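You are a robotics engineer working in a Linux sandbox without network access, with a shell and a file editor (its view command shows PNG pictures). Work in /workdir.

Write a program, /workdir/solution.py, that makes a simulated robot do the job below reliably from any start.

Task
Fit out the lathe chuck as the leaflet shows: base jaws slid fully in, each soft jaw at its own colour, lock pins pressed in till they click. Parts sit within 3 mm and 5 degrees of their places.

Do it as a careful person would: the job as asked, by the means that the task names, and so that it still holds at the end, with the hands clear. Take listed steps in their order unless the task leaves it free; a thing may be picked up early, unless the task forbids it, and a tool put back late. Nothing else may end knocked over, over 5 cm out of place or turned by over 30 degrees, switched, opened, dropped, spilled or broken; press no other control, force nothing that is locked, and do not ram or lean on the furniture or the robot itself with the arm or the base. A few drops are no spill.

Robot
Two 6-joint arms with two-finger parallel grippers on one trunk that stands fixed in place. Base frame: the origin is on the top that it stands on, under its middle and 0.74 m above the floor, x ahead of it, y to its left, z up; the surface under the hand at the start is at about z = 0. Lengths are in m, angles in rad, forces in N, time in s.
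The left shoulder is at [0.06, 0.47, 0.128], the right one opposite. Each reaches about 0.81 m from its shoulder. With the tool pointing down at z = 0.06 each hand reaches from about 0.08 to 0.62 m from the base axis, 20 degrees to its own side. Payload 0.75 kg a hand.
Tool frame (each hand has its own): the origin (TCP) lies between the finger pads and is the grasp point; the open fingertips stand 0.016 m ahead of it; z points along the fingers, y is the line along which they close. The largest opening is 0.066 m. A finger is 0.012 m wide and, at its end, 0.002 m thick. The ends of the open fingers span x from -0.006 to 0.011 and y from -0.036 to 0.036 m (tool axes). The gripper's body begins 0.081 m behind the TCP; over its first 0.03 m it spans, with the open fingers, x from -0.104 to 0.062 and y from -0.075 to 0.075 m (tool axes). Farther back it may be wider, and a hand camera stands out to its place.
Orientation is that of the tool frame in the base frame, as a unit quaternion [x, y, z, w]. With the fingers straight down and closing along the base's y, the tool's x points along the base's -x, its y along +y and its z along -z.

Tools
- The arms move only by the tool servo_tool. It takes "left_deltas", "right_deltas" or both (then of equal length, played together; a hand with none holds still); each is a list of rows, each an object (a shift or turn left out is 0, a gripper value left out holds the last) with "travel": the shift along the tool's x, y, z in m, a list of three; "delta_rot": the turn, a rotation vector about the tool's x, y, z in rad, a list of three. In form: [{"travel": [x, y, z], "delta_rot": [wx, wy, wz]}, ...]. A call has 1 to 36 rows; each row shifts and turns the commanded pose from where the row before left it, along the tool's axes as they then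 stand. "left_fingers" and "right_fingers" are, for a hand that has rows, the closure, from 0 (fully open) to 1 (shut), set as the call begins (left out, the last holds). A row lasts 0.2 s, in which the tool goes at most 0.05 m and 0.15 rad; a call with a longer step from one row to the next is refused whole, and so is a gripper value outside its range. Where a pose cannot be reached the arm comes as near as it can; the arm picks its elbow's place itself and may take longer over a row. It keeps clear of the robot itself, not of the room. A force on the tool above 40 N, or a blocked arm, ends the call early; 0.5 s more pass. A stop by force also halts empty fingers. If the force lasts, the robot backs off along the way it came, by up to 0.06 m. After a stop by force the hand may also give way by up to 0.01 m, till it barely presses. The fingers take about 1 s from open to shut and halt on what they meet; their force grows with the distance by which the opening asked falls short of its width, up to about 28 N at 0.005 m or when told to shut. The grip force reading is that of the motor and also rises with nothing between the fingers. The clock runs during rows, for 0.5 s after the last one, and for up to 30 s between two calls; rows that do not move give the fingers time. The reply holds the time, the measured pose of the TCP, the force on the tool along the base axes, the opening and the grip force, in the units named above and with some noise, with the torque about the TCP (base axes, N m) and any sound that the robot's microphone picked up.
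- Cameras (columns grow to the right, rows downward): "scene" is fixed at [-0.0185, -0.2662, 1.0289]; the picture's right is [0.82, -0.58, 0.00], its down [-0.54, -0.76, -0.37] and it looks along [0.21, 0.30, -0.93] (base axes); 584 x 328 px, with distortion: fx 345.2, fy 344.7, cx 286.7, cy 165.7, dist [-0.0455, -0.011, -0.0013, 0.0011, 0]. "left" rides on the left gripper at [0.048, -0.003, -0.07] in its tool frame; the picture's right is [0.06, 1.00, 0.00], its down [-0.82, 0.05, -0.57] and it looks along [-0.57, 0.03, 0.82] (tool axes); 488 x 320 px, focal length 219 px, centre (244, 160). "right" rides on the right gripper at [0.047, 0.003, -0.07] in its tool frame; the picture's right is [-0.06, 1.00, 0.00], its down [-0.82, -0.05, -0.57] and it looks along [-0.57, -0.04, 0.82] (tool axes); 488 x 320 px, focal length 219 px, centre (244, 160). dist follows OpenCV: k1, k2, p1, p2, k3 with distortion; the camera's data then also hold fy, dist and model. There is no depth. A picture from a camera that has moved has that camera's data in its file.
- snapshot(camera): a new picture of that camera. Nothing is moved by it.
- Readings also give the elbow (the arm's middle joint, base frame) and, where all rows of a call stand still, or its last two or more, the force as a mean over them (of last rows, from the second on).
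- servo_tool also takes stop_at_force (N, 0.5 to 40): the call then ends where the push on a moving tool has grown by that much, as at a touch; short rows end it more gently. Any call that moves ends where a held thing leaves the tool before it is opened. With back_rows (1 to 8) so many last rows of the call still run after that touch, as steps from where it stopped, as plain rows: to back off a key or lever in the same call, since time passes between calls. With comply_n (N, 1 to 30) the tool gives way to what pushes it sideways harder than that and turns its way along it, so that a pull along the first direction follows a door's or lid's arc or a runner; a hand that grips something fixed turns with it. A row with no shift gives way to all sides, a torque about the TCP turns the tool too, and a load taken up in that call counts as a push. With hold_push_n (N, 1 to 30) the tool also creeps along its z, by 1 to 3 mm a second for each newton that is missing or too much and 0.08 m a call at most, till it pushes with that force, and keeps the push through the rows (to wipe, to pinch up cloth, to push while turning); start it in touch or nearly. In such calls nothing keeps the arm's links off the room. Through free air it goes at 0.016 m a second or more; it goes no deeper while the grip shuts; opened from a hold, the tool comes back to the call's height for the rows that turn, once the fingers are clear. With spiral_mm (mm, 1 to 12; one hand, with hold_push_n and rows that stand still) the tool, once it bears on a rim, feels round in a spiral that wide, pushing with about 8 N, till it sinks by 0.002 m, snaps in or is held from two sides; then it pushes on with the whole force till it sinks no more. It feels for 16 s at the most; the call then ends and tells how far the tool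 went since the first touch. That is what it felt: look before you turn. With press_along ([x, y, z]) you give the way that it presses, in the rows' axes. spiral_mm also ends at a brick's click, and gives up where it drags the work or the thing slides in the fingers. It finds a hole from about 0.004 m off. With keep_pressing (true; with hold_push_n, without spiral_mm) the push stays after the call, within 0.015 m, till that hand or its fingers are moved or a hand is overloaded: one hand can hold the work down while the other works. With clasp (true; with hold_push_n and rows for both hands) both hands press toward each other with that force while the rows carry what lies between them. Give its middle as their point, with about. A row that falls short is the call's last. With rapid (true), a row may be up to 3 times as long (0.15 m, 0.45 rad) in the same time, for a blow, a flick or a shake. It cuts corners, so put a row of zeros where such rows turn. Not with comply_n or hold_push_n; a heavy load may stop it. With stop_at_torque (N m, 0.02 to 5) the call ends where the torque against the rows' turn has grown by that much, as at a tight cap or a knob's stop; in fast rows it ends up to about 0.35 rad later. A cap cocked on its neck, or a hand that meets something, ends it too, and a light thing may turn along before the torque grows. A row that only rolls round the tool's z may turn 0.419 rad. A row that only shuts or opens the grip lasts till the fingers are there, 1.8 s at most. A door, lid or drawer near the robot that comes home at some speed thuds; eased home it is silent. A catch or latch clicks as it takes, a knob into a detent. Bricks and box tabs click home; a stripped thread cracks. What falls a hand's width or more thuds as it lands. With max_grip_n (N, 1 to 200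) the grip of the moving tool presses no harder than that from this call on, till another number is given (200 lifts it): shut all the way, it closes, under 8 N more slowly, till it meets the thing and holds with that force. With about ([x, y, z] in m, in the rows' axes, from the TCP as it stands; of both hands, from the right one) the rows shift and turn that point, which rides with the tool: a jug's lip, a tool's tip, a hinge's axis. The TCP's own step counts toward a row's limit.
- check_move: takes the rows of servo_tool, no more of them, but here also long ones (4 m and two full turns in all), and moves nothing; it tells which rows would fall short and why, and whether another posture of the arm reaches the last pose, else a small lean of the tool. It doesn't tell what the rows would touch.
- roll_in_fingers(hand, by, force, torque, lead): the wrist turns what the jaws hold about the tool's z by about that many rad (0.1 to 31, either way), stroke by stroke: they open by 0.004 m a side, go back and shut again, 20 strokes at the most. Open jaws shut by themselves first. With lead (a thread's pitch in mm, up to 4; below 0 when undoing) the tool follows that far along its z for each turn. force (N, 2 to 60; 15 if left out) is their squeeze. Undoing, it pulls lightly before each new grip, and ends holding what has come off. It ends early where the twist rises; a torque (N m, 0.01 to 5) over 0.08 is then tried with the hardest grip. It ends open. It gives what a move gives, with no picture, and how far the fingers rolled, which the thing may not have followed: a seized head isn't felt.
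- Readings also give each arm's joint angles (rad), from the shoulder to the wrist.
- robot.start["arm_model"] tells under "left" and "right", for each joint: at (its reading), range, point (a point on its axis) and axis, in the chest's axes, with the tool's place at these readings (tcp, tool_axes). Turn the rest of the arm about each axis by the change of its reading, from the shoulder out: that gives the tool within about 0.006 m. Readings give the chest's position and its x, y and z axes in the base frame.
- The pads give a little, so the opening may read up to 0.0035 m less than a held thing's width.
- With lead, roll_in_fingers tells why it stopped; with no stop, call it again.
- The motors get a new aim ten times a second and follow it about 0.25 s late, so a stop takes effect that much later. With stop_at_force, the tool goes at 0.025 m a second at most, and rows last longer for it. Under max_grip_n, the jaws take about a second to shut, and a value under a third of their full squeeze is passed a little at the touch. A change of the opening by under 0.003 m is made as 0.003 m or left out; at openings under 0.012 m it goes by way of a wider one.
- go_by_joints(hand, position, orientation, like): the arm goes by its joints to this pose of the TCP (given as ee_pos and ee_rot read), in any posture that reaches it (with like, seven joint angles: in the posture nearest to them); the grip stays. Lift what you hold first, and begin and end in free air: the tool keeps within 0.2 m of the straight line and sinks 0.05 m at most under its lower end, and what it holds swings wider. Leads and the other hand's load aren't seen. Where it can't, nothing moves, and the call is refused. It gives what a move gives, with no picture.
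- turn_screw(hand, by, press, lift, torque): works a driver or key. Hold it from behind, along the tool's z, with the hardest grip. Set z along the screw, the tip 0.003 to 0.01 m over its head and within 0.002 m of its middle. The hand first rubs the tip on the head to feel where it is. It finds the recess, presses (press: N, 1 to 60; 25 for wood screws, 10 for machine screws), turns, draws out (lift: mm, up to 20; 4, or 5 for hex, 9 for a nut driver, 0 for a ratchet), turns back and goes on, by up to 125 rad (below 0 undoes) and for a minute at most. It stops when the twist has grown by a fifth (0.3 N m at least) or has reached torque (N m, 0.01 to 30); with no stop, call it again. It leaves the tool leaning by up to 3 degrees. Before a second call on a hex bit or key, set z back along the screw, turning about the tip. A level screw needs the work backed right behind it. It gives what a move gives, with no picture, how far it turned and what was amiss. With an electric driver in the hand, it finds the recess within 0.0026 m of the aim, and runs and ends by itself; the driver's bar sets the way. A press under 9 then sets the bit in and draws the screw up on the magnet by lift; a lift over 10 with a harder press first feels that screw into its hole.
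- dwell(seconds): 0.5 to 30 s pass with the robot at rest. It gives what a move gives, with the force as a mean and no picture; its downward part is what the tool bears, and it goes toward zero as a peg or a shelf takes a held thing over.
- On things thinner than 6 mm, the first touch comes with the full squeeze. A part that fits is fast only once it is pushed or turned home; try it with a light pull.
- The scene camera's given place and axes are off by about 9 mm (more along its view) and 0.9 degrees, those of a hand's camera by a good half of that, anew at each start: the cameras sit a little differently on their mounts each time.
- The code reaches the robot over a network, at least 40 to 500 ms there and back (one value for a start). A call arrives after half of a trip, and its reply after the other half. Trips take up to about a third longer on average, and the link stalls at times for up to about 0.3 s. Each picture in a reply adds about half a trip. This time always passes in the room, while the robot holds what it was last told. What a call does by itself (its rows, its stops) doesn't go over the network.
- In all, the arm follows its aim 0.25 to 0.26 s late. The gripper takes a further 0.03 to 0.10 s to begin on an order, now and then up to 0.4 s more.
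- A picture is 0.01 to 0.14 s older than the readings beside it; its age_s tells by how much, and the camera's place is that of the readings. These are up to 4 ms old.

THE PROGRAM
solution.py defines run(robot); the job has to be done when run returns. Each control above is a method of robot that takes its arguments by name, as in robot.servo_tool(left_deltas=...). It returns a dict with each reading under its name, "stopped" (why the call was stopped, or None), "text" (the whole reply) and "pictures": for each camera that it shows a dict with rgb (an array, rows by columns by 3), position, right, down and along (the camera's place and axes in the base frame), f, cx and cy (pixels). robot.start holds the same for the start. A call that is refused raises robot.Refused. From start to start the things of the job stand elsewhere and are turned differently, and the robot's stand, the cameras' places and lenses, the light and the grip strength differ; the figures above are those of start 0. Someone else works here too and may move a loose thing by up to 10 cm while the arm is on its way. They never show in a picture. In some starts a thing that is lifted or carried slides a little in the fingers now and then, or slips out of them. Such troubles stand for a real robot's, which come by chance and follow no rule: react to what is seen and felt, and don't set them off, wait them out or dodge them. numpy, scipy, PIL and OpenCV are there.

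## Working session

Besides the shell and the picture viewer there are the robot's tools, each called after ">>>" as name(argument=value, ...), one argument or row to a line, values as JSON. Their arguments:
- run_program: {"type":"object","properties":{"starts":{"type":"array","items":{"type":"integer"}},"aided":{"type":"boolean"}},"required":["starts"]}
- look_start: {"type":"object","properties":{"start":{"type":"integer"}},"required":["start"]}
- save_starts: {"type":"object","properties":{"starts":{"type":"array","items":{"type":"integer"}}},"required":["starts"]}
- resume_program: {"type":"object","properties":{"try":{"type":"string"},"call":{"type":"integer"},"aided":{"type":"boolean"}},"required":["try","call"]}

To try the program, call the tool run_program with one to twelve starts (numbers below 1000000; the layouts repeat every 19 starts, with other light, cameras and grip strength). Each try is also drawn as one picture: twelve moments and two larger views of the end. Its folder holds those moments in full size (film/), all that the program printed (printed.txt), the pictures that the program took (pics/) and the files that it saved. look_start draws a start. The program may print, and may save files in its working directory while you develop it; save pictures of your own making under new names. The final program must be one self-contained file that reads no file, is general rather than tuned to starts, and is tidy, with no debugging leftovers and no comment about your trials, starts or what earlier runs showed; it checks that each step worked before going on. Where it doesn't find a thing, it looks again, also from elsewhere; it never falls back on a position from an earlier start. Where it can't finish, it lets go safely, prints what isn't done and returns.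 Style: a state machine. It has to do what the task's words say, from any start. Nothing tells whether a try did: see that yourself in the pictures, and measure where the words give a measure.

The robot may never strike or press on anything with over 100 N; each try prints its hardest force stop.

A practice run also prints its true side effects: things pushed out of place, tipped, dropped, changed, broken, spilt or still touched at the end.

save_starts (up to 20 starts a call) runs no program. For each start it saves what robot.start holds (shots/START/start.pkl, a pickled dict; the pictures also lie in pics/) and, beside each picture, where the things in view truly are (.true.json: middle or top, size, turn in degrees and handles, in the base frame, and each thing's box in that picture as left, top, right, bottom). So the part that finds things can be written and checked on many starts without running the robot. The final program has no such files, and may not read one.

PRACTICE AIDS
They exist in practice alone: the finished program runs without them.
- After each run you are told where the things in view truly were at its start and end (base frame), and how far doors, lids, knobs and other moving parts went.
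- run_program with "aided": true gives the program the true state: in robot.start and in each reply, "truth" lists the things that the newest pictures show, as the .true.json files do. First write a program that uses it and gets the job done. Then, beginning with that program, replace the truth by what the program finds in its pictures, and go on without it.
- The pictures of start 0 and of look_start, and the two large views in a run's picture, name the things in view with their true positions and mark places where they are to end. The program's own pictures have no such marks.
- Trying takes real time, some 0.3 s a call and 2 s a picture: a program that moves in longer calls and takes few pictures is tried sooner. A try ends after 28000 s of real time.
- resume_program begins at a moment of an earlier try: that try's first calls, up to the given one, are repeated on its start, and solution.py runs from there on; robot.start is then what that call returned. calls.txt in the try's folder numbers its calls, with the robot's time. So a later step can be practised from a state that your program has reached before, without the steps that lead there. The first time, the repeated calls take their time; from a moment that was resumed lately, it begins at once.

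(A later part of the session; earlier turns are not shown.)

```bash
cd /workdir && cat src/d_view.py src/e_cell.py src/f_part.py
```

```text
# ---------------------------------------------------------------- seeing

def sample(image, pixels):
    return cv2.remap(image, np.float32(pixels), None, cv2.INTER_LINEAR, borderMode=cv2.BORDER_REPLICATE)


class View:
    """A picture of a hand's camera, with the place that it was taken from."""

    def __init__(self, arm, picture):
        self.arm, self.reading, self.opening = arm, arm.reading.copy(), arm.opening
        self.rgb = cv2.GaussianBlur(np.float32(picture["rgb"]) / 255, (0, 0), 0.6)
        self.tones = np.sqrt(self.rgb)
        self.focal, self.centre = picture["f"], np.array([picture["cx"], picture["cy"]]) - 0.5
        self.size = np.array(self.rgb.shape[1::-1])
        self.register()

    def register(self):
        """Places the camera by the arm's present calibration, and marks what the fingers cover."""
        self.tool = forward(self.arm.hand, self.reading + self.arm.offsets)
        self.camera = self.tool @ self.arm.mount
        fingers = self.paint([finger_points(self.opening, side, 7.0) for side in (1, -1)], self.tool)
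        self.fingers = cv2.dilate(fingers, np.ones((5, 5), np.uint8)) > 0

    def toned(self, tones):
        """The same view, with its edges sought in another image."""
        other = copy.copy(self)
        other.tones = tones
        return other

    def project(self, points, frame=np.eye(4)):
        local = carry(inv(self.camera) @ frame, points)
        return local[..., :2] / np.maximum(local[..., 2:], 5 * MM) * self.focal + self.centre

    def ground(self, pixels, height):
        """Where the rays through these pixels meet a level plane."""
        rays = np.insert((np.asarray(pixels) - self.centre) / self.focal, 2, 1.0, axis=-1) @ self.camera[:3, :3].T
        return self.camera[:3, 3] + rays * (height - self.camera[2, 3]) / np.minimum(rays[..., 2:], -0.01)

    def open_at(self, pixels):
        """Which pixels lie in the picture and beside the fingers."""
        inside = np.all((pixels > 1) & (pixels < self.size - 2), axis=-1)
        column, row = np.moveaxis(np.clip(np.round(pixels), 0, self.size - 1).astype(int), -1, 0)
        return inside & ~self.fingers[row, column]

    def paint(self, solids, frame):
        """The pixels that convex solids, given by their corners, cover."""
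        mask = np.zeros(self.rgb.shape[:2], np.uint8)
        for corners in solids:
            depth = carry(inv(self.camera) @ frame, corners)[:, 2] - 10 * MM
            ahead, behind = np.flatnonzero(depth > 0), np.flatnonzero(depth <= 0)
            if len(ahead):
                first, second = (index.ravel() for index in np.meshgrid(ahead, behind))
                share = (depth[first] / (depth[first] - depth[second]))[:, None]
                corners = np.vstack([corners[ahead], corners[first] + share * (corners[second] - corners[first])])
                cv2.fillConvexPoly(mask, cv2.convexHull(np.int32(np.round(self.project(corners, frame) * 8))), 1, shift=3)
        return mask

    def outline(self, shape, frame, others=(), masked=True):
        """The edge points of a shape that show in the picture: in its own frame, as pixels, and their normals."""
        eye = self.camera[:3, 3]
        points, tangents = shape.edges(carry(inv(frame), eye))
        pixels = self.project(points, frame)
        along = self.project(points + 0.1 * MM * tangents, frame) - pixels
        length = np.linalg.norm(along, axis=1)
        shown = (length > 0.02) & (self.open_at(pixels) if masked else True)
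        for other in others:
            local = inv(other.pose)
            shown[shown] = ~other.shape.hides(carry(local, eye), carry(local @ frame, points[shown]), 0.5 * MM)
        return points[shown], pixels[shown], along[shown, ::-1] * [-1, 1] / length[shown, None]

    def nearest_edges(self, pixels, normals, reach):
        """How far along each normal the likeliest edge lies, and how clear it is, from 0 to 1."""
        steps = np.arange(-reach - 1, reach + 1.01, 0.25)
        line = pixels[:, None] + steps[:, None] * normals[:, None]
        aside = (normals[:, ::-1] * [1, -1])[:, None]
        profile = sum(sample(self.tones, line + shift * aside) for shift in (-1, 0, 1)) / 3
        slope, steps = np.linalg.norm(profile[:, 4:] - profile[:, :-4], axis=2), steps[3:-3]
        before, middle, after = slope[:, :-2], slope[:, 1:-1], slope[:, 2:]
        nearness = np.exp(-0.5 * (1.5 * steps / reach) ** 2)
        merit = np.where((middle >= before) & (middle > after), np.minimum(middle, 0.1) * nearness, 0)
        best = np.arange(len(pixels)), merit.argmax(1)
        bend = np.minimum(before[best] - 2 * middle[best] + after[best], -1e-9)
        distances = steps[best[1]] + 0.125 * np.clip((before[best] - after[best]) / bend, -1, 1)
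        return distances, np.clip((middle[best] - 0.008) / 0.04, 0, 1) * (merit[best] > 0)

    def fit(self, shape, start, spread, reaches, others=(), prior=None, masked=True):
        """Lays a shape's edges on the picture's. It may leave the prior pose by about spread, in its own axes."""
        frame, prior = start, start if prior is None else prior
        for reach in reaches:
            points, pixels, normals = self.outline(shape, frame, others, masked)
            if len(points) < 6:
                break
            distances, clearness = self.nearest_edges(pixels, normals, reach)
            targets = (pixels * normals).sum(1) + distances
            for _ in range(3):
                seen = inv(self.camera) @ frame
                local = carry(seen, points)
                flat = (local[:, :2] * normals).sum(1) / local[:, 2]
                misses = targets - self.focal * flat - normals @ self.centre
                rates = (np.c_[normals, -flat] * self.focal / local[:, 2:]) @ seen[:3, :3]
                rates = np.c_[rates, np.cross(points, rates)]
                weights = 0.6 * clearness / (1 + (misses / (0.3 * reach)) ** 2)
                system = rates.T * weights @ rates + np.diag(1 / spread ** 2)
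                pull = rates.T @ (weights * misses) - pose_step(inv(prior) @ frame) / spread ** 2
                frame = frame @ step_pose(np.linalg.solve(system, pull))
        return frame

    def support(self, shape, frame, others=(), masked=True):
        """The share of a shape's visible edge points that have an edge of the picture on them, and their number."""
        points, pixels, normals = self.outline(shape, frame, others, masked)
        if len(points) < 6:
            return 0.0, 0
        distances, clearness = self.nearest_edges(pixels, normals, 2)
        return float(np.mean(clearness * np.exp(-0.5 * (distances / 0.7) ** 2))), len(points)

    def best_shifts(self, shape, frame, steps, count, blur, others=(), masked=True):
        """Of many steps from a pose, the poses whose edges lie best on the picture's."""
        points, _, normals = self.outline(shape, frame, others, masked)
        if len(points) < 6:
            return [frame]
        points, normals = points[::1 + len(points) // 150], normals[::1 + len(points) // 150]
        smooth = cv2.GaussianBlur(self.tones, (0, 0), blur)
        turns = Rotation.from_rotvec(steps[:, 3:]).as_matrix()
        pixels = self.project(points @ turns.transpose(0, 2, 1) + steps[:, None, :3], frame)
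        slope = np.linalg.norm(sample(smooth, pixels + blur * normals) - sample(smooth, pixels - blur * normals), axis=2)
        merit = np.minimum(slope, 0.15) * (self.open_at(pixels) if masked else 1)
        return [frame @ step_pose(steps[index]) for index in np.argsort(-merit.sum(1))[:count]]


def spreads(shift_mm, turn_deg):
    return np.r_[np.broadcast_to(shift_mm, 3) * MM, np.broadcast_to(turn_deg, 3) * DEG]


def grid(*axes):
    return np.array(list(itertools.product(*axes)), float)


def blobs(mask):
    """The middle and the area of each patch in a mask."""
    _, _, stats, middles = cv2.connectedComponentsWithStats(np.uint8(mask))
    return middles[1:], stats[1:, cv2.CC_STAT_AREA]


# ---------------------------------------------------------------- the chuck and the calibration

CHUCK = chuck_shape()
CHUCK_HEIGHT = 0.070
COLOURS = ("red", "green", "blue")


def tint(rgb, colour):
    """How far a colour's channel stands out from the other two, as a share of the brightest."""
    own = COLOURS.index(colour)
    return (rgb[..., own] - np.delete(rgb, own, axis=-1).max(-1)) / (rgb.max(-1) + 0.03)


def find_dots(view):
    """For each colour, the pixels of patches that have about a dot's size if they lie on the chuck's face."""
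    dots = {}
    for colour in COLOURS:
        middles, areas = blobs(tint(view.rgb, colour) > (0.3 if colour == "red" else 0.15))
        across, down = (view.ground(middles + step, CHUCK_HEIGHT) - view.ground(middles, CHUCK_HEIGHT)
                        for step in np.eye(2))
        areas = areas * np.linalg.norm(np.cross(across, down), axis=1) / MM ** 2
        dots[colour] = middles[(areas > 35) & (areas < 260)]
    return dots


def dot_matches(view, dots, frame, slots):
    """The chuck's dots that have a patch of their colour near them, and these patches."""
    matches = []
    for colour, side in itertools.product(COLOURS, (1, -1)):
        dot = rot_z(slots[colour]) @ [DOT[0] * MM, side * DOT[1] * MM, 0]
        if len(dots[colour]):
            gaps = np.linalg.norm(view.ground(dots[colour], CHUCK_HEIGHT) - carry(frame, dot), axis=1)
            if gaps.min() < 18 * MM:
                matches.append((dot, dots[colour][gaps.argmin()]))
    return matches


def find_chuck(view):
    """The chuck's pose, x along the red slot, and the angle of each colour's slot; None if it is not seen."""
    dots, best = find_dots(view), ([], None, None)
    for colour, order in itertools.product(COLOURS, (1, -1)):
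        slots = {name: order * angle for name, angle in zip(COLOURS, SLOT_ANGLES)}
        for first, second in itertools.permutations(view.ground(dots[colour], CHUCK_HEIGHT), 2):
            if abs(norm(first - second) - 2 * DOT[1] * MM) < 14 * MM:
                outward = np.cross(unit(first - second), [0, 0, 1])
                frame = pose((first + second) / 2 - DOT[0] * MM * outward,
                             rot_z(np.arctan2(outward[1], outward[0]) - slots[colour]))
                best = max(best, (dot_matches(view, dots, frame, slots), frame, slots), key=lambda tried: len(tried[0]))
    matches, frame, slots = best
    if len(matches) < 4:
        return None
    points, pixels = (np.array(column) for column in zip(*matches))
    spread = spreads(30, 5)
    step = least_squares(lambda step: np.r_[(view.project(points, frame @ step_pose(step)) - pixels).ravel(),
                                            0.5 * step / spread], np.zeros(6), x_scale=spread, loss="soft_l1").x
    frame = view.fit(CHUCK, frame @ step_pose(step), spread, (4, 3, 2, 1.5, 1.5))
    return (frame, slots) if view.support(CHUCK, frame)[0] > 0.3 else None


def find_mount(view):
    """The camera's pose on the gripper, from the fingers' edges, and how well they are seen."""
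    shape = finger_outline(view.opening)
    span = np.arange(-18, 19, 2) * MM
    starts = view.best_shifts(shape, view.tool, grid(span, span, span, [0], [0], [0]), 6, 2.5, masked=False)
    fits = [view.fit(shape, start, spreads(10, 0.5), (5, 3, 2, 1.5), masked=False) for start in starts]
    merit, tool = max(((view.support(shape, fit, masked=False)[0], fit) for fit in fits), key=lambda pair: pair[0])
    return inv(tool) @ view.camera, merit


def calibrate(sightings, chuck):
    """Sets the arms' joint offsets and camera mounts from views of the chuck, and gives the chuck's pose."""
    arms = list(dict.fromkeys(view.arm for view, _ in sightings))
    mount_spread, view_spread = spreads(0.5, 0.25), spreads(0.4, 0.2)

    def unpack(values):
        frame = pose((values[0], values[1], CHUCK_HEIGHT), rot_z(values[2]))
        return frame, dict(zip(arms, values[3:].reshape(-1, 2, 6)))

    def misses(values):
        frame, own = unpack(values)
        rows = [np.r_[offsets / (2 * DEG), step / mount_spread] for offsets, step in own.values()]
        for view, seen in sightings:
            offsets, step = own[view.arm]
            tool = forward(view.arm.hand, view.reading + offsets)
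            rows.append(pose_step(inv(frame) @ tool @ step_pose(step) @ view.arm.finger_mount @ seen) / view_spread)
        return np.concatenate(rows)

    start = np.r_[chuck[:2, 3], heading(chuck), np.concatenate([np.r_[arm.offsets, np.zeros(6)] for arm in arms])]
    values = least_squares(misses, start, x_scale=0.01).x
    frame, own = unpack(least_squares(misses, values, x_scale=0.01, loss="soft_l1", f_scale=1.5).x)
    for arm, (offsets, step) in own.items():
        arm.offsets, arm.mount = offsets, step_pose(step) @ arm.finger_mount
    return frame


# ---------------------------------------------------------------- the work cell

class Thing:
    """Something with a shape, at a pose."""

    def __init__(self, name, shape, frame=None):
        self.name, self.shape, self.pose = name, shape, frame
        self.corners = np.vstack(shape.corners)
        self.low, self.high = self.corners.min(0), self.corners.max(0)

    @property
    def middle(self):
        return carry(self.pose, (self.low + self.high) / 2)

    def gaps(self, points):
        """How far the points are from it, at least."""
        local = carry(inv(self.pose), points)
        gaps = np.maximum(self.low - local, local - self.high).max(1)
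        near = gaps < 60 * MM
        if near.any():
            gaps[near] = self.shape.gaps(local[near])
        return gaps


def fixtures():
    """The robot's mast and arm bases."""
    things = [Thing("mast foot", post_shape((53, 0, 46), (42, 46, 104)), pose()),
              Thing("mast", post_shape((14, 0, 600)), pose((-0.005, 0, 0.1), rot_y(-17 * DEG)))]
    return things + [Thing(hand + " base", post_shape((106, 0, 12), (68, 12, 150)), pose(shoulder * [1, 1, 0]))
                     for hand, shoulder in SHOULDER.items()]


def clearance(hand, joints, opening, things, load=None):
    """The least gap between the things or the bench and the gripper, the forearm or the corners of a load."""
    frames = links(hand, joints)
    gripper = gripper_points(round(opening / MM))
    points = [np.linspace(frames[2][:3, 3], frames[4][:3, 3], 7), carry(frames[-1], gripper)]
    radii = [np.full(7, 35 * MM), np.where(gripper[:, 2] < -60 * MM, 5 * MM, 0)]
    if load is not None:
        points.append(carry(frames[-1], load))
        radii.append(np.zeros(len(load)))
    points, radii = np.vstack(points), np.concatenate(radii)
    return min((gaps - radii).min() for gaps in [points[:, 2]] + [thing.gaps(points) for thing in things])


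def joint_path(hand, stops):
    """Rows of joint angles through the stops, at a travelling pace."""
    path = []
    for start, end in zip(stops, stops[1:]):
        reach = norm(forward(hand, end)[:3, 3] - forward(hand, start)[:3, 3])
        count = 1 + int(max(np.abs(end - start).max() / 0.11, reach / 0.03))
        path += list(np.linspace(start, end, count + 1)[1:])
    return path


def raised(hand, joints, height):
    """Joint angles with the tool at least that high; drawn toward the shoulder where the reach needs it."""
    tool = forward(hand, joints)
    inward = unit((SHOULDER[hand] - tool[:3, 3]) * [1, 1, 0])
    for pull in np.arange(0, 0.13, 0.02):
        higher = inverse(hand, shifted(tool, pull * inward + [0, 0, max(0.0, height - tool[2, 3])]))
        if allowed(higher):
            return higher
    return joints


def roundabout(hand, start, goal, clear):
    """Stops that join two postures, from trees of clear ways that grow at random from both; None if they do not meet."""
    chance, side, trees = np.random.default_rng(0), np.sign(SHOULDER[hand][1]), ([[start]], [[goal]])
    for attempt in range(500):
        own, other = trees[attempt % 2], trees[1 - attempt % 2]
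        x, y, z, yaw, pitch = chance.uniform((-0.1, -0.1, 0.1, -np.pi, -0.4), (0.5, 0.7, 0.35, np.pi, 0.4))
        target = inverse(hand, pose((x, side * y, z), facing(yaw, pitch)))
        if allowed(target):
            branch = min(own, key=lambda branch: norm(branch[-1] - target))
            tip = branch[-1] + chance.uniform(0.1, 1) * (target - branch[-1])
            if clear([branch[-1], tip]):
                own.append(branch + [tip])
                meeting = min(other, key=lambda branch: norm(branch[-1] - tip))
                if clear([tip, meeting[-1]]):
                    return (own[-1] + meeting[::-1])[::1 if own is trees[0] else -1]
    return None


def find_path(hand, start, goal, opening, things, load=None):
    """A clear way between two postures: straight, else over the things, else round them. None if there is none."""
    def room(joints):
        return clearance(hand, joints, opening, things, load)

    def clear(stops):
        return all(room(joints) >= needed for joints in joint_path(hand, stops))

    needed = min(20 * MM, room(start) - 1.5 * MM, room(goal) - 1.5 * MM)
    side = np.sign(SHOULDER[hand][1])
    detours = [inverse(hand, pose((x, side * y, 0.24), facing(-side * 45 * DEG)))
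               for x, y in ((0.25, 0.2), (0.3, 0.35), (0.2, 0.1))]
    for detour in [[]] + [[joints] for joints in detours]:
        for height in (0.0, 0.1, 0.14, 0.18, 0.23, 0.3):
            stops = [start, raised(hand, start, height), *detour, raised(hand, goal, height), goal]
            if clear(stops):
                return joint_path(hand, stops)
    stops = roundabout(hand, start, goal, clear)
    return stops and joint_path(hand, stops)


def looking(arm, point, distance, rotation, ahead=18 * DEG):
    """The tool's pose that has a point in the open part of the picture, that far from the camera."""
    sight = arm.mount[:3, 3] + distance * np.array([-np.sin(ahead), 0, np.cos(ahead)])
    return pose(point - rotation @ sight, rotation)


# ---------------------------------------------------------------- the parts and their seats

Hold = collections.namedtuple("Hold", "pose width")


class Kind:
    """What all parts of one sort share. The first rest is the usual one; spare holds only serve to turn or shift a part."""

    def __init__(self, name, shape, surface, mass, rests, holds=(), spare_holds=(), symmetry=1, stud=None):
        self.name, self.shape, self.surface, self.mass, self.stud = name, shape, surface, mass, stud
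        self.rests = [resting(shape, turn(np.array(rest) * DEG)) for rest in rests]
        self.holds, self.all_holds = holds, [*holds, *spare_holds]
        self.symmetry, self.round = symmetry, symmetry == 0

    def laid_down(self, frame):
        """The pose in the usual rest that is nearest to this one."""
        rest = self.rests[0]
        axis = 0 if rest[2, 2] > 0.9 else 2
        laid = pose(rotation=rot_z(np.arctan2(frame[1, axis], frame[0, axis]))) @ rest
        return shifted(laid, (frame - laid)[:3, 3] * LEVEL)

    def alike(self, frame, other, shift, angle):
        """Whether two poses differ, in what matters, by less than this."""
        step = inv(frame) @ other
        cosine = step[2, 2] if self.round else (np.trace(step[:3, :3]) - 1) / 2
        return norm(step[:3, 3]) < shift and cosine > np.cos(angle)

    def spins(self, frame):
        """The poses that stand for the same as this one, as far as they matter for gripping."""
        if not self.round:
            return [frame]
        if abs(frame[2, 2]) > 0.9:
            angles = np.arange(0, 360, 15) * DEG
        else:
            angles = np.arctan2(frame[2, 1], frame[2, 0]) + np.array([0, 180]) * DEG
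        return [frame @ pose(rotation=rot_z(angle)) for angle in angles]


def resting(shape, rotation):
    """The pose in which a shape, so turned, lies on the bench with its middle over the origin."""
    corners = np.vstack(shape.corners) @ rotation.T
    middle = (corners.min(0) + corners.max(0)) / 2
    return pose((-middle[0], -middle[1], -corners[:, 2].min()), rotation)


def pinch(point, width, depth, closing="y", pitches=np.arange(0, 360, 7.5), flips=(0, 180)):
    """The holds that close along an axis on a point, with the fingertips that far beyond it; all in mm and degrees."""
    axes = {"x": rot_z(90 * DEG), "y": np.eye(3), "z": rot_x(90 * DEG)}[closing] if isinstance(closing, str) else closing
    pad = pose((FINGER_TIP.mean(0) - [0, 0, depth]) * MM)
    return [Hold(pad @ inv(pose(np.array(point) * MM, axes) @ pose(rotation=rot_y(pitch) @ facing(flip))), width * MM)
            for flip, pitch in grid(flips, pitches) * DEG]


SLANTS = np.arange(22.5, 61, 7.5)
STOP = Kind("work stop", stop_shape(), "brass", 0.24, [(0, 0, 0), (0, 109, 0)],
            pinch((0, 0, 29), 19.5, 6, flips=[0]), pinch((0, 0, 8), 39, 5, flips=[0]), symmetry=0)
BASE_JAW = Kind("base jaw", base_jaw_shape(), "black", 0.33,
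                [(0, 0, 0), (0, 90, 0), (0, -90, 0), (102.3, 0, 0), (-102.3, 0, 0), (0, 191.7, 0)],
                pinch((1, 0, 25.5), 21, 6),
                pinch((0, 0, 17), 60, 4, "x") + pinch((-6, 0, 14.9), 29.8, 4, "z")
                + pinch((0, 0, 3.5), 31, 6, pitches=np.arange(112.5, 248, 7.5)), stud=np.array([19.1, 0, 39.0]) * MM)
SOFT_JAWS = {colour: Kind(colour + " soft jaw", soft_jaw_shape(), colour, 0.13,
                          [(0, 0, 0), (0, 90, 0), (90, 0, 0), (-90, 0, 0), (0, 180, 0)],
                          pinch((4, 0, 13), 30, 6),
                          [hold for side in (1, -1) for hold in pinch((8, side * 7, 22.5), 48, 2.5, "x", side * SLANTS)
                           + pinch((8, side * 9, 11.9), 23.8, 5, "z", np.arange(-60, 61, 7.5) + 90 + side * 90)])
             for colour in COLOURS}
PIN = Kind("lock pin", pin_shape(), "steel", 0.04, [(0, 82.5, 0)], pinch((0, 0, 8), 16, 4, flips=[0]),
           pinch((0, 0, -7.5), 47, 2.5, rot_y(-82.5 * DEG) @ rot_z(90 * DEG)), symmetry=0)
PIN_HEAD = 15.9 * MM
HOME = 1.4 * MM
STAND = Kind("pin stand", stand_shape(), "black", 0.0, [(0, 0, 0)], symmetry=2)
STAND_HOLES = [pose((0, y * MM, 39 * MM)) for y in (-46, 0, 46)]


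class Part(Thing):
    """A loose part. One that has fallen may lie any way up, and on or against other things."""

    def __init__(self, kind):
        super().__init__(kind.name, kind.shape)
        self.kind = kind
        self.seat = self.last_place = None
        self.sharpness = 0.0
        self.searches = self.misses = self.nudges = 0
        self.fallen = self.examined = False
        self.false_leads = []

    def lose(self, place, fallen=False):
        if self.seat:
            self.seat.fill(None)
        self.seat = self.pose = None
        self.last_place, self.fallen, self.examined = place, self.fallen or fallen, False
        self.false_leads = []

    def lay(self, frame):
        """Notes the pose in which a close look has found it."""
        height = carry(frame, self.corners)[:, 2].min()
        self.pose = shifted(frame, -height * UP) if height < 6 * MM else frame
        usual = self.kind.laid_down(frame)
        self.fallen = not self.kind.alike(usual, self.pose, 6 * MM, (12 if self.kind is PIN else 7) * DEG)
        if not self.fallen:
            self.pose, self.sharpness = usual, 3.0

    @property
    def in_stand(self):
        return self.kind is PIN and self.pose is not None and self.pose[2, 2] > 0.9 and self.pose[2, 3] > 30 * MM


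class Seat:
    """A place for a part. Its way in is a list of shifts from it, in its own axes, of which two are in free air."""

    def __init__(self, name, kind, frame, way_in, under=None, slants=()):
        self.name, self.kind, self.pose, self.under, self.slants = name, kind, frame, under, slants
        self.way_in = np.array(way_in) * MM @ frame[:3, :3].T
        self.setbacks = self.blocks = 0
        self.fill(None)

    def fill(self, part):
        self.part = part
        self.checked = self.clicked = self.done = False
        if part:
            part.seat, part.fallen = self, False

    def note(self, frame):
        """Takes note of how its part has been seen to sit."""
        self.part.pose, self.checked = frame, True
        x = carry(inv(self.pose), frame[:3, 3])[0]
        self.done = self.clicked if self.kind is PIN else self.kind is STOP or x < HOME
        if self.clicked:
            self.part.pose = shifted(self.pose, self.play())
        if self.kind in SOFT_JAWS.values():
            self.under.part.pose = shifted(self.under.pose, max(x, 0) * self.pose[:3, 0])

    def takes_in(self, frame):
        """Whether a part at this pose is in the seat, or well on its way in."""
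        along = {BASE_JAW: (45, 0, 0), PIN: (0, 0, 22), STOP: (0, 0, 0)}.get(self.kind, (10, 0, 0))
        return any(self.kind.alike(self.pose @ pose(shift), frame, 3.5 * MM, 8 * DEG)
                   for shift in np.linspace(np.zeros(3), along, 16) * MM)

    def goals(self, hold):
        """The poses in which a part may be let go here, each with the slant from which it then drops into place."""
        for goal in self.kind.spins(self.pose):
            yield goal, 0.0
            for slant in self.slants:
                tipped = turn(goal[:3, :3] @ hold.pose[1, :3] * slant) @ goal[:3, :3]
                yield shifted(resting(self.kind.shape, tipped), goal[:3, 3] * LEVEL), abs(slant)

    def play(self):
        """How far the seat has shifted with the jaw that it is on."""
        if not self.under or not self.under.part:
            return np.zeros(3)
        return self.pose[:3, 0] * max(carry(inv(self.under.pose), self.under.part.pose[:3, 3])[0], 0)


def chuck_seats(chuck, slots):
    """The seats, in the leaflet's steps."""
    bore = chuck @ pose((0, 0, -SLOT_DEPTH * MM))
    steps = [[Seat("the work stop", STOP, bore, [(0, 0, 50), (0, 0, 22), (0, 0, 11), (0, 0, 0)])], [], [], []]
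    for colour, angle in slots.items():
        base = Seat("the base jaw at " + colour, BASE_JAW, bore @ pose(rotation=rot_z(angle)) @ pose((53.9 * MM, 0, 0)),
                    [(76, 0, 35), (68, 0, 3), (51, 0, 2.5), (51, 0, -1.2), (38, 0, -0.6), (20, 0, -0.3), (0, 0, 0)])
        soft = Seat("the %s soft jaw" % colour, SOFT_JAWS[colour], base.pose @ pose((-1.2 * MM, 0, 26 * MM)),
                    [(0, 0, 45), (0, 0, 17), (0, 0, 5), (0, 0, 0)], base)
        pin = Seat("the lock pin at " + colour, PIN, soft.pose @ pose((-0.5 * MM, 0, 23.8 * MM)),
                   [(0, 0, 60), (0, 0, 35.5), (0, 0, 26.5), (0, 0, 12.5)], soft)
        for step, seat in zip(steps[1:], (base, soft, pin)):
            step.append(seat)
    return steps
```

```bash
cd /workdir && cat src/g_find.py
```

```text
# ---------------------------------------------------------------- finding the loose things

GOOD_FIT = 0.5
Sighting = collections.namedtuple("Sighting", "merit share pose")


def ramp(values, low, high):
    return np.clip((values - low) / (high - low), 0, 1)


def surfaces(view):
    """For each sort of surface, how like it each pixel is, from 0 to 1, judged against the bench's own colour."""
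    rgb = view.rgb + 0.03
    warmth, redness = np.log(rgb[..., 0] / rgb[..., 2]), np.log(rgb[..., 0] / rgb[..., 1])
    bench = ~view.fingers & (warmth > 0.14) & (warmth < 0.8) & (redness > -0.03) & (redness < 0.35) & (rgb[..., 1] > 0.25)
    usual = np.median(rgb[bench], axis=0) if bench.sum() > 500 else np.array([0.72, 0.62, 0.47])
    red, green, blue = np.moveaxis(np.log(rgb / usual), 2, 0)
    light = np.exp(green)
    greyness = (blue - red) / max(np.log(usual[0] / usual[2]), 0.2)
    maps = {"red": ramp(red - green, 0.2, 0.45),
            "green": ramp(green - np.maximum(red, blue - 0.3), 0.25, 0.5),
            "blue": ramp(np.minimum(blue - red - 0.45, blue - green - 0.25), 0.2, 0.45),
            "brass": ramp(green - blue, 0.15, 0.4) * ramp(green - red, -0.4, -0.25) * ramp(red - green, -0.25, -0.15)}
    plain = 1 - np.maximum.reduce(list(maps.values()))
    grey = ramp(greyness, 0.25, 0.6) * plain
    maps["steel"] = grey * ramp(light, 0.4, 0.65)
    maps["black"] = np.maximum(grey * ramp(light, 1.15, 0.85), ramp(light, 0.6, 0.42) * plain)
    maps["bench"] = plain * ramp(greyness, 0.6, 0.3) * ramp(light, 0.35, 0.5)
    maps["unshiny"] = np.dstack([0.35 * ramp(greyness, 0.05, 0.85), 0.3 * np.sqrt(np.minimum(light, 0.5)), 0.1 * np.sqrt(light)])
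    return {name: np.float32(values) for name, values in maps.items()}


class Finder:
    """Finds parts in one view, leaving aside what known things cover."""

    def __init__(self, view, known):
        self.view, self.known = view, {}
        self.surfaces = surfaces(view)
        pixels = np.stack(np.meshgrid(*(np.arange(length) for length in view.size)), axis=-1)
        x, y, _ = np.moveaxis(view.ground(pixels, 15 * MM), 2, 0)
        near = np.hypot(x - view.camera[0, 3], y - view.camera[1, 3]) < 0.5
        self.covers = np.int32(view.fingers | ~near | (x < -0.06) | (x > 0.58) | (np.abs(y) > 0.73))
        for thing in known:
            self.cover(thing)

    @property
    def free(self):
        return self.covers == 0

    def cover(self, thing):
        painted = cv2.dilate(self.view.paint(thing.shape.corners, thing.pose), np.ones((3, 3), np.uint8))
        if painted.any():
            self.known[thing] = painted
            self.covers += painted

    def uncover(self, thing):
        self.covers -= self.known.pop(thing, 0)

    def evidence(self, kind):
        """How much each pixel speaks for (1) or against (-1) its showing a part of this kind."""
        like = 2 * self.surfaces[kind.surface] - 1
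        covered = np.maximum(like, -0.5) if kind.surface not in ("black", "steel") else 0 * like
        image = np.float32(np.where(self.view.fingers, 0, np.where(self.free, like, covered)))
        return cv2.copyMakeBorder(image[1:-1, 1:-1], 1, 1, 1, 1, cv2.BORDER_CONSTANT, value=0)

    def patch(self, shape, frame):
        """A shape's silhouette and the ring around it, cut out, with the pixel of the cut's corner."""
        corners = [self.view.project(solid, frame) for solid in shape.corners]
        low, high = np.vstack(corners).min(0), np.vstack(corners).max(0)
        width = int(np.clip(0.06 * norm(high - low), 2, 6))
        origin = np.floor(low).astype(int) - width - 1
        inside = np.zeros(np.minimum(np.ceil(high - origin).astype(int) + width + 2, 700)[::-1], np.uint8)
        for solid in corners:
            cv2.fillConvexPoly(inside, cv2.convexHull(np.int32(np.round((solid - origin) * 8))), 1, shift=3)
        ring = cv2.dilate(inside, cv2.getStructuringElement(cv2.MORPH_ELLIPSE, (2 * width + 1,) * 2)) - inside
        return np.float32(inside), np.float32(ring), origin

    @staticmethod
    def cut(image, origin, shape):
        shift = np.float32([[1, 0, -origin[0]], [0, 1, -origin[1]]])
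        return cv2.warpAffine(np.float32(image), shift, (int(shape[1]), int(shape[0])), flags=cv2.INTER_NEAREST)

    def agreement(self, kind, frame):
        """How well a pose explains the colours, from 0 to 1, and the share of the part that shows."""
        inside, ring, origin = self.patch(kind.shape, frame)
        free, like, bench = (self.cut(image, origin, inside.shape)
                             for image in (self.free, self.surfaces[kind.surface], self.surfaces["bench"]))
        filled = (inside * free * like).sum() / max((inside * free).sum(), 1)
        bare = (ring * free * bench).sum() / max((ring * free).sum(), 0.5 * ring.sum(), 1)
        return float(filled * bare), float((inside * free).sum() / max(inside.sum(), 1))

    def bare(self, thing):
        """Whether the bench shows where a thing was."""
        inside, _, origin = self.patch(thing.shape, thing.pose)
        return (inside * self.cut(self.surfaces["bench"] * self.free, origin, inside.shape)).sum() > 0.8 * inside.sum()

    def refine(self, kind, frame):
        """Fits a part that lies on the bench, and gives its merit, the share that shows, and its pose."""
        frame = kind.laid_down(frame)
        view = self.view.toned(self.surfaces["unshiny"]) if kind is PIN else self.view
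        scale = view.focal * MM / norm(frame[:3, 3] - view.camera[:3, 3])
        span = np.linspace(-1, 1, 9) * (12 if kind is STAND else 5) * MM
        steps = grid(span, span, [0], [0], [0], np.linspace(-6, 6, 5) * DEG).reshape(-1, 2, 3) @ frame[:3, :3]
        frame, = view.best_shifts(kind.shape, frame, steps.reshape(-1, 6), 1, max(1.0, scale), self.known)
        axes = np.abs(frame[2, :3])
        spread = spreads(np.where(axes > 0.7, 0.7, 6), np.where(axes > 0.7, 8, 0.3))
        frame = view.fit(kind.shape, frame, spread, np.maximum(np.array([2.5, 2, 1.2, 0.8]) * scale, 1.5), self.known)
        if kind is PIN:
            frame = self.view.fit(kind.shape, frame, spreads((0.1, 0.2, 2), 0.1), np.maximum(np.array([2.5, 2, 1.2, 0.8]) * scale, 1.5),
                                  self.known)
        agreement, share = self.agreement(kind, frame)
        merit = 0.6 * agreement + 0.4 * view.support(kind.shape, frame, self.known)[0]
        if kind.stud is not None:
            merit += 0.15 * (sample(self.surfaces["steel"], self.view.project([[kind.stud]], frame))[0, 0] - 0.7)
        return Sighting(merit, share, frame)

    def guesses(self, kind, pixel):
        """For each way of being turned, the place near a pixel where the part's silhouette fits best."""
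        rest = kind.rests[0]
        height = carry(rest, np.vstack(kind.shape.corners))[:, 2].mean()
        place = self.view.ground(pixel, height)
        evidence = (2 * self.surfaces[kind.surface] - 1) * self.free
        upright = kind.round and rest[2, 2] > 0.9
        guesses = []
        for yaw in [0] if upright else np.arange(0, 360 // max(kind.symmetry, 1), 12):
            frame = pose(place * [1, 1, 0], rot_z(yaw * DEG)) @ rest
            inside, ring, origin = self.patch(kind.shape, frame)
            leeway = int(0.25 * max(inside.shape))
            around = self.cut(evidence, origin - leeway, np.array(inside.shape) + 2 * leeway)
            _, merit, _, corner = cv2.minMaxLoc(cv2.matchTemplate(around, inside - ring, cv2.TM_CCORR))
            moved = self.view.ground(pixel + np.array(corner) - leeway, height) - place
            guesses.append((merit / (inside.sum() + ring.sum()), shifted(frame, moved)))
        peaks = [guess for index, guess in enumerate(guesses)
                 if guess[0] >= max(guesses[index - 1][0], guesses[(index + 1) % len(guesses)][0])]
        return [frame for merit, frame in sorted(peaks, key=lambda guess: -guess[0])[:3] if merit > 0.3]

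    def seeds(self, kind):
        """The middles of the patches that could be a part of this kind."""
        mask = cv2.morphologyEx(np.uint8((self.surfaces[kind.surface] > 0.5) & self.free), cv2.MORPH_CLOSE, np.ones((3, 3)))
        for pixel, area in zip(*blobs(mask)):
            if area > 25:
                place = self.view.ground(pixel, 15 * MM) * [1, 1, 0]
                if 0.25 < area / self.patch(kind.shape, pose(place) @ kind.rests[0])[0].sum() < 3:
                    yield pixel

    def search(self, kind, expected):
        """Every part of a kind that shows, best first; the expected poses are tried along with the rest."""
        starts = [frame for frame in expected if self.agreement(kind, frame)[1] > 0.5]
        starts += [frame for pixel in self.seeds(kind) for frame in self.guesses(kind, pixel)]
        found = []
        for sighting in sorted((self.refine(kind, frame) for frame in starts), key=lambda sighting: -sighting.merit):
            if sighting.merit > GOOD_FIT and self.agreement(kind, sighting.pose)[1] > 0.7:
                found.append(sighting)
                self.cover(Thing(kind.name, kind.shape, sighting.pose))
        return found


def stand_pins(finder, stand):
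    """The holes of the stand that show, each with whether the head of a pin stands on it."""
    view, holes = finder.view, []
    if view.support(stand.shape, stand.pose)[0] < 0.25:
        return holes
    for hole in STAND_HOLES:
        frame = stand.pose @ hole
        head, top = (view.project([[[radius * np.cos(angle), radius * np.sin(angle), z] for angle in np.arange(12) * np.pi / 6]],
                                  frame) for radius, z in ((5.8 * MM, 15 * MM), (15 * MM, 0)))
        if view.open_at(head).all() and norm(frame[:3, 3] - view.camera[:3, 3]) < 0.4:
            light, dark = (np.median(sample(view.rgb, pixels), axis=(0, 1)) for pixels in (head, top))
            holes.append((frame, light[2] > 1.35 * dark[2] + 0.04 and light[2] > 0.85 * light[0]))
    return holes


def take_stock(view, parts, others):
    """Brings the poses of the loose parts up to date with a view, and gives those that it shows."""
    finder = Finder(view, others + [part for part in parts if part.pose is not None])
    shown = []
    for kind in dict.fromkeys(part.kind for part in parts):
        unseen = [part for part in parts if part.kind is kind]
        lying = [part for part in unseen if part.pose is not None and not part.in_stand]
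        for part in lying:
            finder.uncover(part)
        due = [part for part in lying if finder.bare(part)]
        sightings = finder.search(kind, [part.pose for part in lying])
        if kind is PIN:
            stands = [part for part in parts if part.kind is STAND and part.pose is not None]
            for frame, filled in [hole for stand in stands for hole in stand_pins(finder, stand)]:
                due += [pin for pin in unseen if pin.in_stand and norm(pin.pose[:3, 3] - frame[:3, 3]) < 22 * MM]
                sightings += [Sighting(0.7, 1.0, frame)] * int(filled)

        def distance(part, sighting):
            return np.inf if part.pose is None else norm(part.pose[:3, 3] - sighting.pose[:3, 3])

        for sighting in sorted(sightings, key=lambda sighting: min(distance(part, sighting) for part in unseen)):
            if not unseen:
                break
            part = min(unseen, key=lambda part: distance(part, sighting))
            sharpness = sighting.merit * sighting.share ** 4 / norm(sighting.pose[:3, 3] - view.camera[:3, 3])
            if distance(part, sighting) > 30 * MM:
                missing = [part for part in unseen if part.pose is None or part in due]
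                if not missing and sighting.merit < 0.68:
                    continue
                part = min(missing or unseen, key=lambda part: distance(part, sighting))
                part.sharpness = 0.0
            if sharpness > 0.9 * part.sharpness or (sighting.share > 0.95 and distance(part, sighting) > 6 * MM):
                part.pose, part.sharpness = sighting.pose, sharpness
            unseen.remove(part)
            shown.append(part)
        for part in unseen:
            if part in due:
                part.lose(part.middle)
            elif part in lying:
                finder.cover(part)
    return shown


def fit_views(views, shape, frame, others):
    """The pose that best agrees with several views, each of which may be off a little, and how well it does."""
    owns = [frame] * len(views)
    for reach in (5, 4, 3, 2, 1.5):
        owns = [view.fit(shape, own, spreads(1.0, 1.0), (reach,), others, frame) for view, own in zip(views, owns)]
        frame = frame @ step_pose(np.mean([pose_step(inv(frame) @ own) for own in owns], axis=0))
    supports, counts = np.array([view.support(shape, own, others) for view, own in zip(views, owns)]).T
    return frame, supports @ counts / max(counts.sum(), 0.5 * len(shape.points))


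class Hull:
    """A block of space around a place, with how strongly the views speak for a part's being in each cell."""
    CELL = 2.5 * MM

    def __init__(self, finders, kind, place, reach, others):
        self.corner = place * LEVEL - [reach + 35 * MM, reach + 35 * MM, 2 * self.CELL]
        cells = np.moveaxis(np.indices(np.int32(np.array([reach + 35 * MM] * 2 + [75 * MM]) * 2 / self.CELL)), 0, -1)
        self.points = self.corner + cells * self.CELL
        evidence = [(finder.view, finder.evidence(kind)) for finder in finders]
        layers = []
        for points in self.points:
            votes = np.array([sample(image, view.project(points)) for view, image in evidence])
            flat = points.reshape(-1, 3)
            inside = np.min([flat[:, 2]] + [thing.gaps(flat) for thing in others], axis=0) < -2 * MM
            layers.append(np.where(inside.reshape(votes[0].shape), -1, 0.7 * votes.mean(0) + 0.3 * votes.min(0)))
        self.merit = np.float32(layers)

    def merits(self, probes, places, turns):
        cells = np.int32((probes @ turns.transpose(0, 2, 1) + (places - self.corner)[:, None]) / self.CELL + 0.5)
        return self.merit[tuple(np.moveaxis(np.clip(cells, 0, np.array(self.merit.shape) - 1), -1, 0))].mean(1)

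    def poses(self, kind, count):
        """The poses, all unlike each other, in which a part best fills the likely cells."""
        chance, size = np.random.default_rng(0), 2000
        corners = np.vstack(kind.shape.corners)
        probes = chance.uniform(corners.min(0), corners.max(0), (1500, 3))
        probes = probes[kind.shape.gaps(probes) < 0][:120]
        centre = probes.mean(0)
        likely = np.argsort(-uniform_filter(self.merit, 5).ravel())[:1500]
        places = self.points.reshape(-1, 3)[chance.choice(likely, size)]
        turns = Rotation.from_quat(chance.normal(size=(size, 4))).as_matrix()
        merits = self.merits(probes - centre, places, turns)
        for scale in np.geomspace(1, 0.08, 60):
            moved = places + chance.normal(size=(size, 3)) * 6 * MM * scale
            swung = Rotation.from_rotvec(chance.normal(size=(size, 3)) * 20 * DEG * scale).as_matrix() @ turns
            tried = self.merits(probes - centre, moved, swung)
            better = tried > merits
            places[better], turns[better], merits[better] = moved[better], swung[better], tried[better]
        found = []
        for index in np.argsort(-merits)[:size // 2]:
            frame = pose(places[index] - turns[index] @ centre, turns[index])
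            if len(found) < count and not any(kind.alike(frame, other, 8 * MM, 20 * DEG) for other in found):
                found.append(frame)
        return found, lambda frame: self.merits(probes, frame[None, :3, 3], frame[None, :3, :3])[0]


def locate(views, kind, place, reach, others, expected):
    """The pose of a part that may lie any way up within reach of a place; None if it is not there."""
    finders = [Finder(view, others) for view in views]
    starts, filling = Hull(finders, kind, place, reach, others).poses(kind, 16)
    best = 0.5, None
    for start in starts + expected:
        frame, support = fit_views(views, kind.shape, start, others)
        merit = 0.7 * support + 0.4 * filling(frame)
        best = max(best, (merit, frame), key=lambda pair: pair[0])
    return best[1]


def find_again(view, part, others):
    """The pose of a fallen part, brought up to date with a view; None if it no longer lies there."""
    span = np.arange(-8, 8.1, 1.0) * MM
    steps = grid(span, span, [0], [0], [0], [0]).reshape(-1, 2, 3) @ part.pose[:3, :3]
    fits = [view.fit(part.shape, start, spreads(0.6, 0.6), (3, 2, 1.5), others)
            for start in view.best_shifts(part.shape, part.pose, steps.reshape(-1, 6), 3, 1.5, others)]
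    support, frame = max(((view.support(part.shape, fit, others)[0], fit) for fit in fits), key=lambda pair: pair[0])
    return frame if support > 0.35 else None


def find_held(view, kind, hold):
    """The pose of a held part in the tool's frame, allowing for its having slid between the fingers."""
    frame, span = view.tool @ hold, np.arange(-9, 9.1, 1.5) * MM
    slides = [pose_step(inv(hold) @ step_pose(step) @ hold) for step in grid(span, [0], span, [0], np.arange(-8, 9, 4) * DEG, [0])]
    closing = np.abs(hold[1, :3]) > 0.7
    spread = spreads(np.where(closing, 0.3, 1.2), np.where(closing, 1.5, 0.4))
    fits = [view.fit(kind.shape, start, spread, (4, 3, 2, 1.5, 1.5))
            for start in [frame] + view.best_shifts(kind.shape, frame, np.array(slides), 4, 1.5)]
    merits = [view.support(kind.shape, fit)[0] - 0.008 * norm(pose_step(inv(frame) @ fit) / spreads(1, 1)) for fit in fits]
    return inv(view.tool) @ fits[int(np.argmax(merits))] if max(merits) > 0.3 else hold


def find_seated(view, kind, frame, others):
    """Where a part is on its way into a seat: its pose, and how sure that is, from 0 to 1."""
    axis, reach = {STOP: (2, 0), BASE_JAW: (0, 45), PIN: (2, 24)}.get(kind, (0, 12))
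    along = np.eye(6)[axis]
    frame, = view.best_shifts(kind.shape, frame, np.arange(0, reach + 1)[:, None] * MM * along, 1, 1.0, others)
    frame = view.fit(kind.shape, frame, spreads(0.5 + 2 * along[:3] * (reach > 0), 0.4), (3, 2, 1.5, 1.5), others)
    support, count = view.support(kind.shape, frame, others)
    return frame, support * min(1.0, count / (0.3 * len(kind.shape.points)))


def leaflet_pose(x, y, yaw):
    return pose((x, y, 0), rot_z(yaw) @ rot_x(-90 * DEG))


def find_leaflet(views, chuck):
    """The leaflet's pose, from the line where the bench gives way to its paper; None if that is not clear."""
    cell = 4 * MM
    x, y = np.meshgrid(np.arange(0.28, 0.76, cell), np.arange(-0.52, 0.6, cell), indexing="ij")
    total, count = np.zeros(x.shape), np.zeros(x.shape)
    for view in views:
        maps, pixels = surfaces(view), view.project(np.stack([x, y, np.zeros(x.shape)], axis=-1))
        seen = view.open_at(pixels) & (sample(view.paint(CHUCK.corners, chuck), pixels) == 0)
        total += seen * sample(maps["steel"] - maps["bench"], pixels)
        count += seen
    evidence, best = np.float32(total / np.maximum(count, 1)), (0.4, None)
    u, v = np.meshgrid(np.arange(-36, 37) * cell, np.arange(-60, 61) * cell, indexing="ij")
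    for yaw in np.arange(-30, 31, 1.5) * DEG:
        deep, wide = u * np.cos(yaw) + v * np.sin(yaw), np.abs(v * np.cos(yaw) - u * np.sin(yaw))
        stripe = np.float32(np.where((deep > 0) & (wide < 0.21), 1, -1) * ((np.abs(deep) < 16 * MM) & (wide < 0.235)))
        _, merit, _, (column, row) = cv2.minMaxLoc(cv2.matchTemplate(evidence, stripe / np.abs(stripe).sum(), cv2.TM_CCORR))
        if merit > best[0]:
            foot = np.array([x[row + 36, 0], y[0, column + 60]])
            best = merit, leaflet_pose(*foot + 96.5 * MM * np.array([np.cos(yaw), np.sin(yaw)]), yaw)
    return best[1]
```

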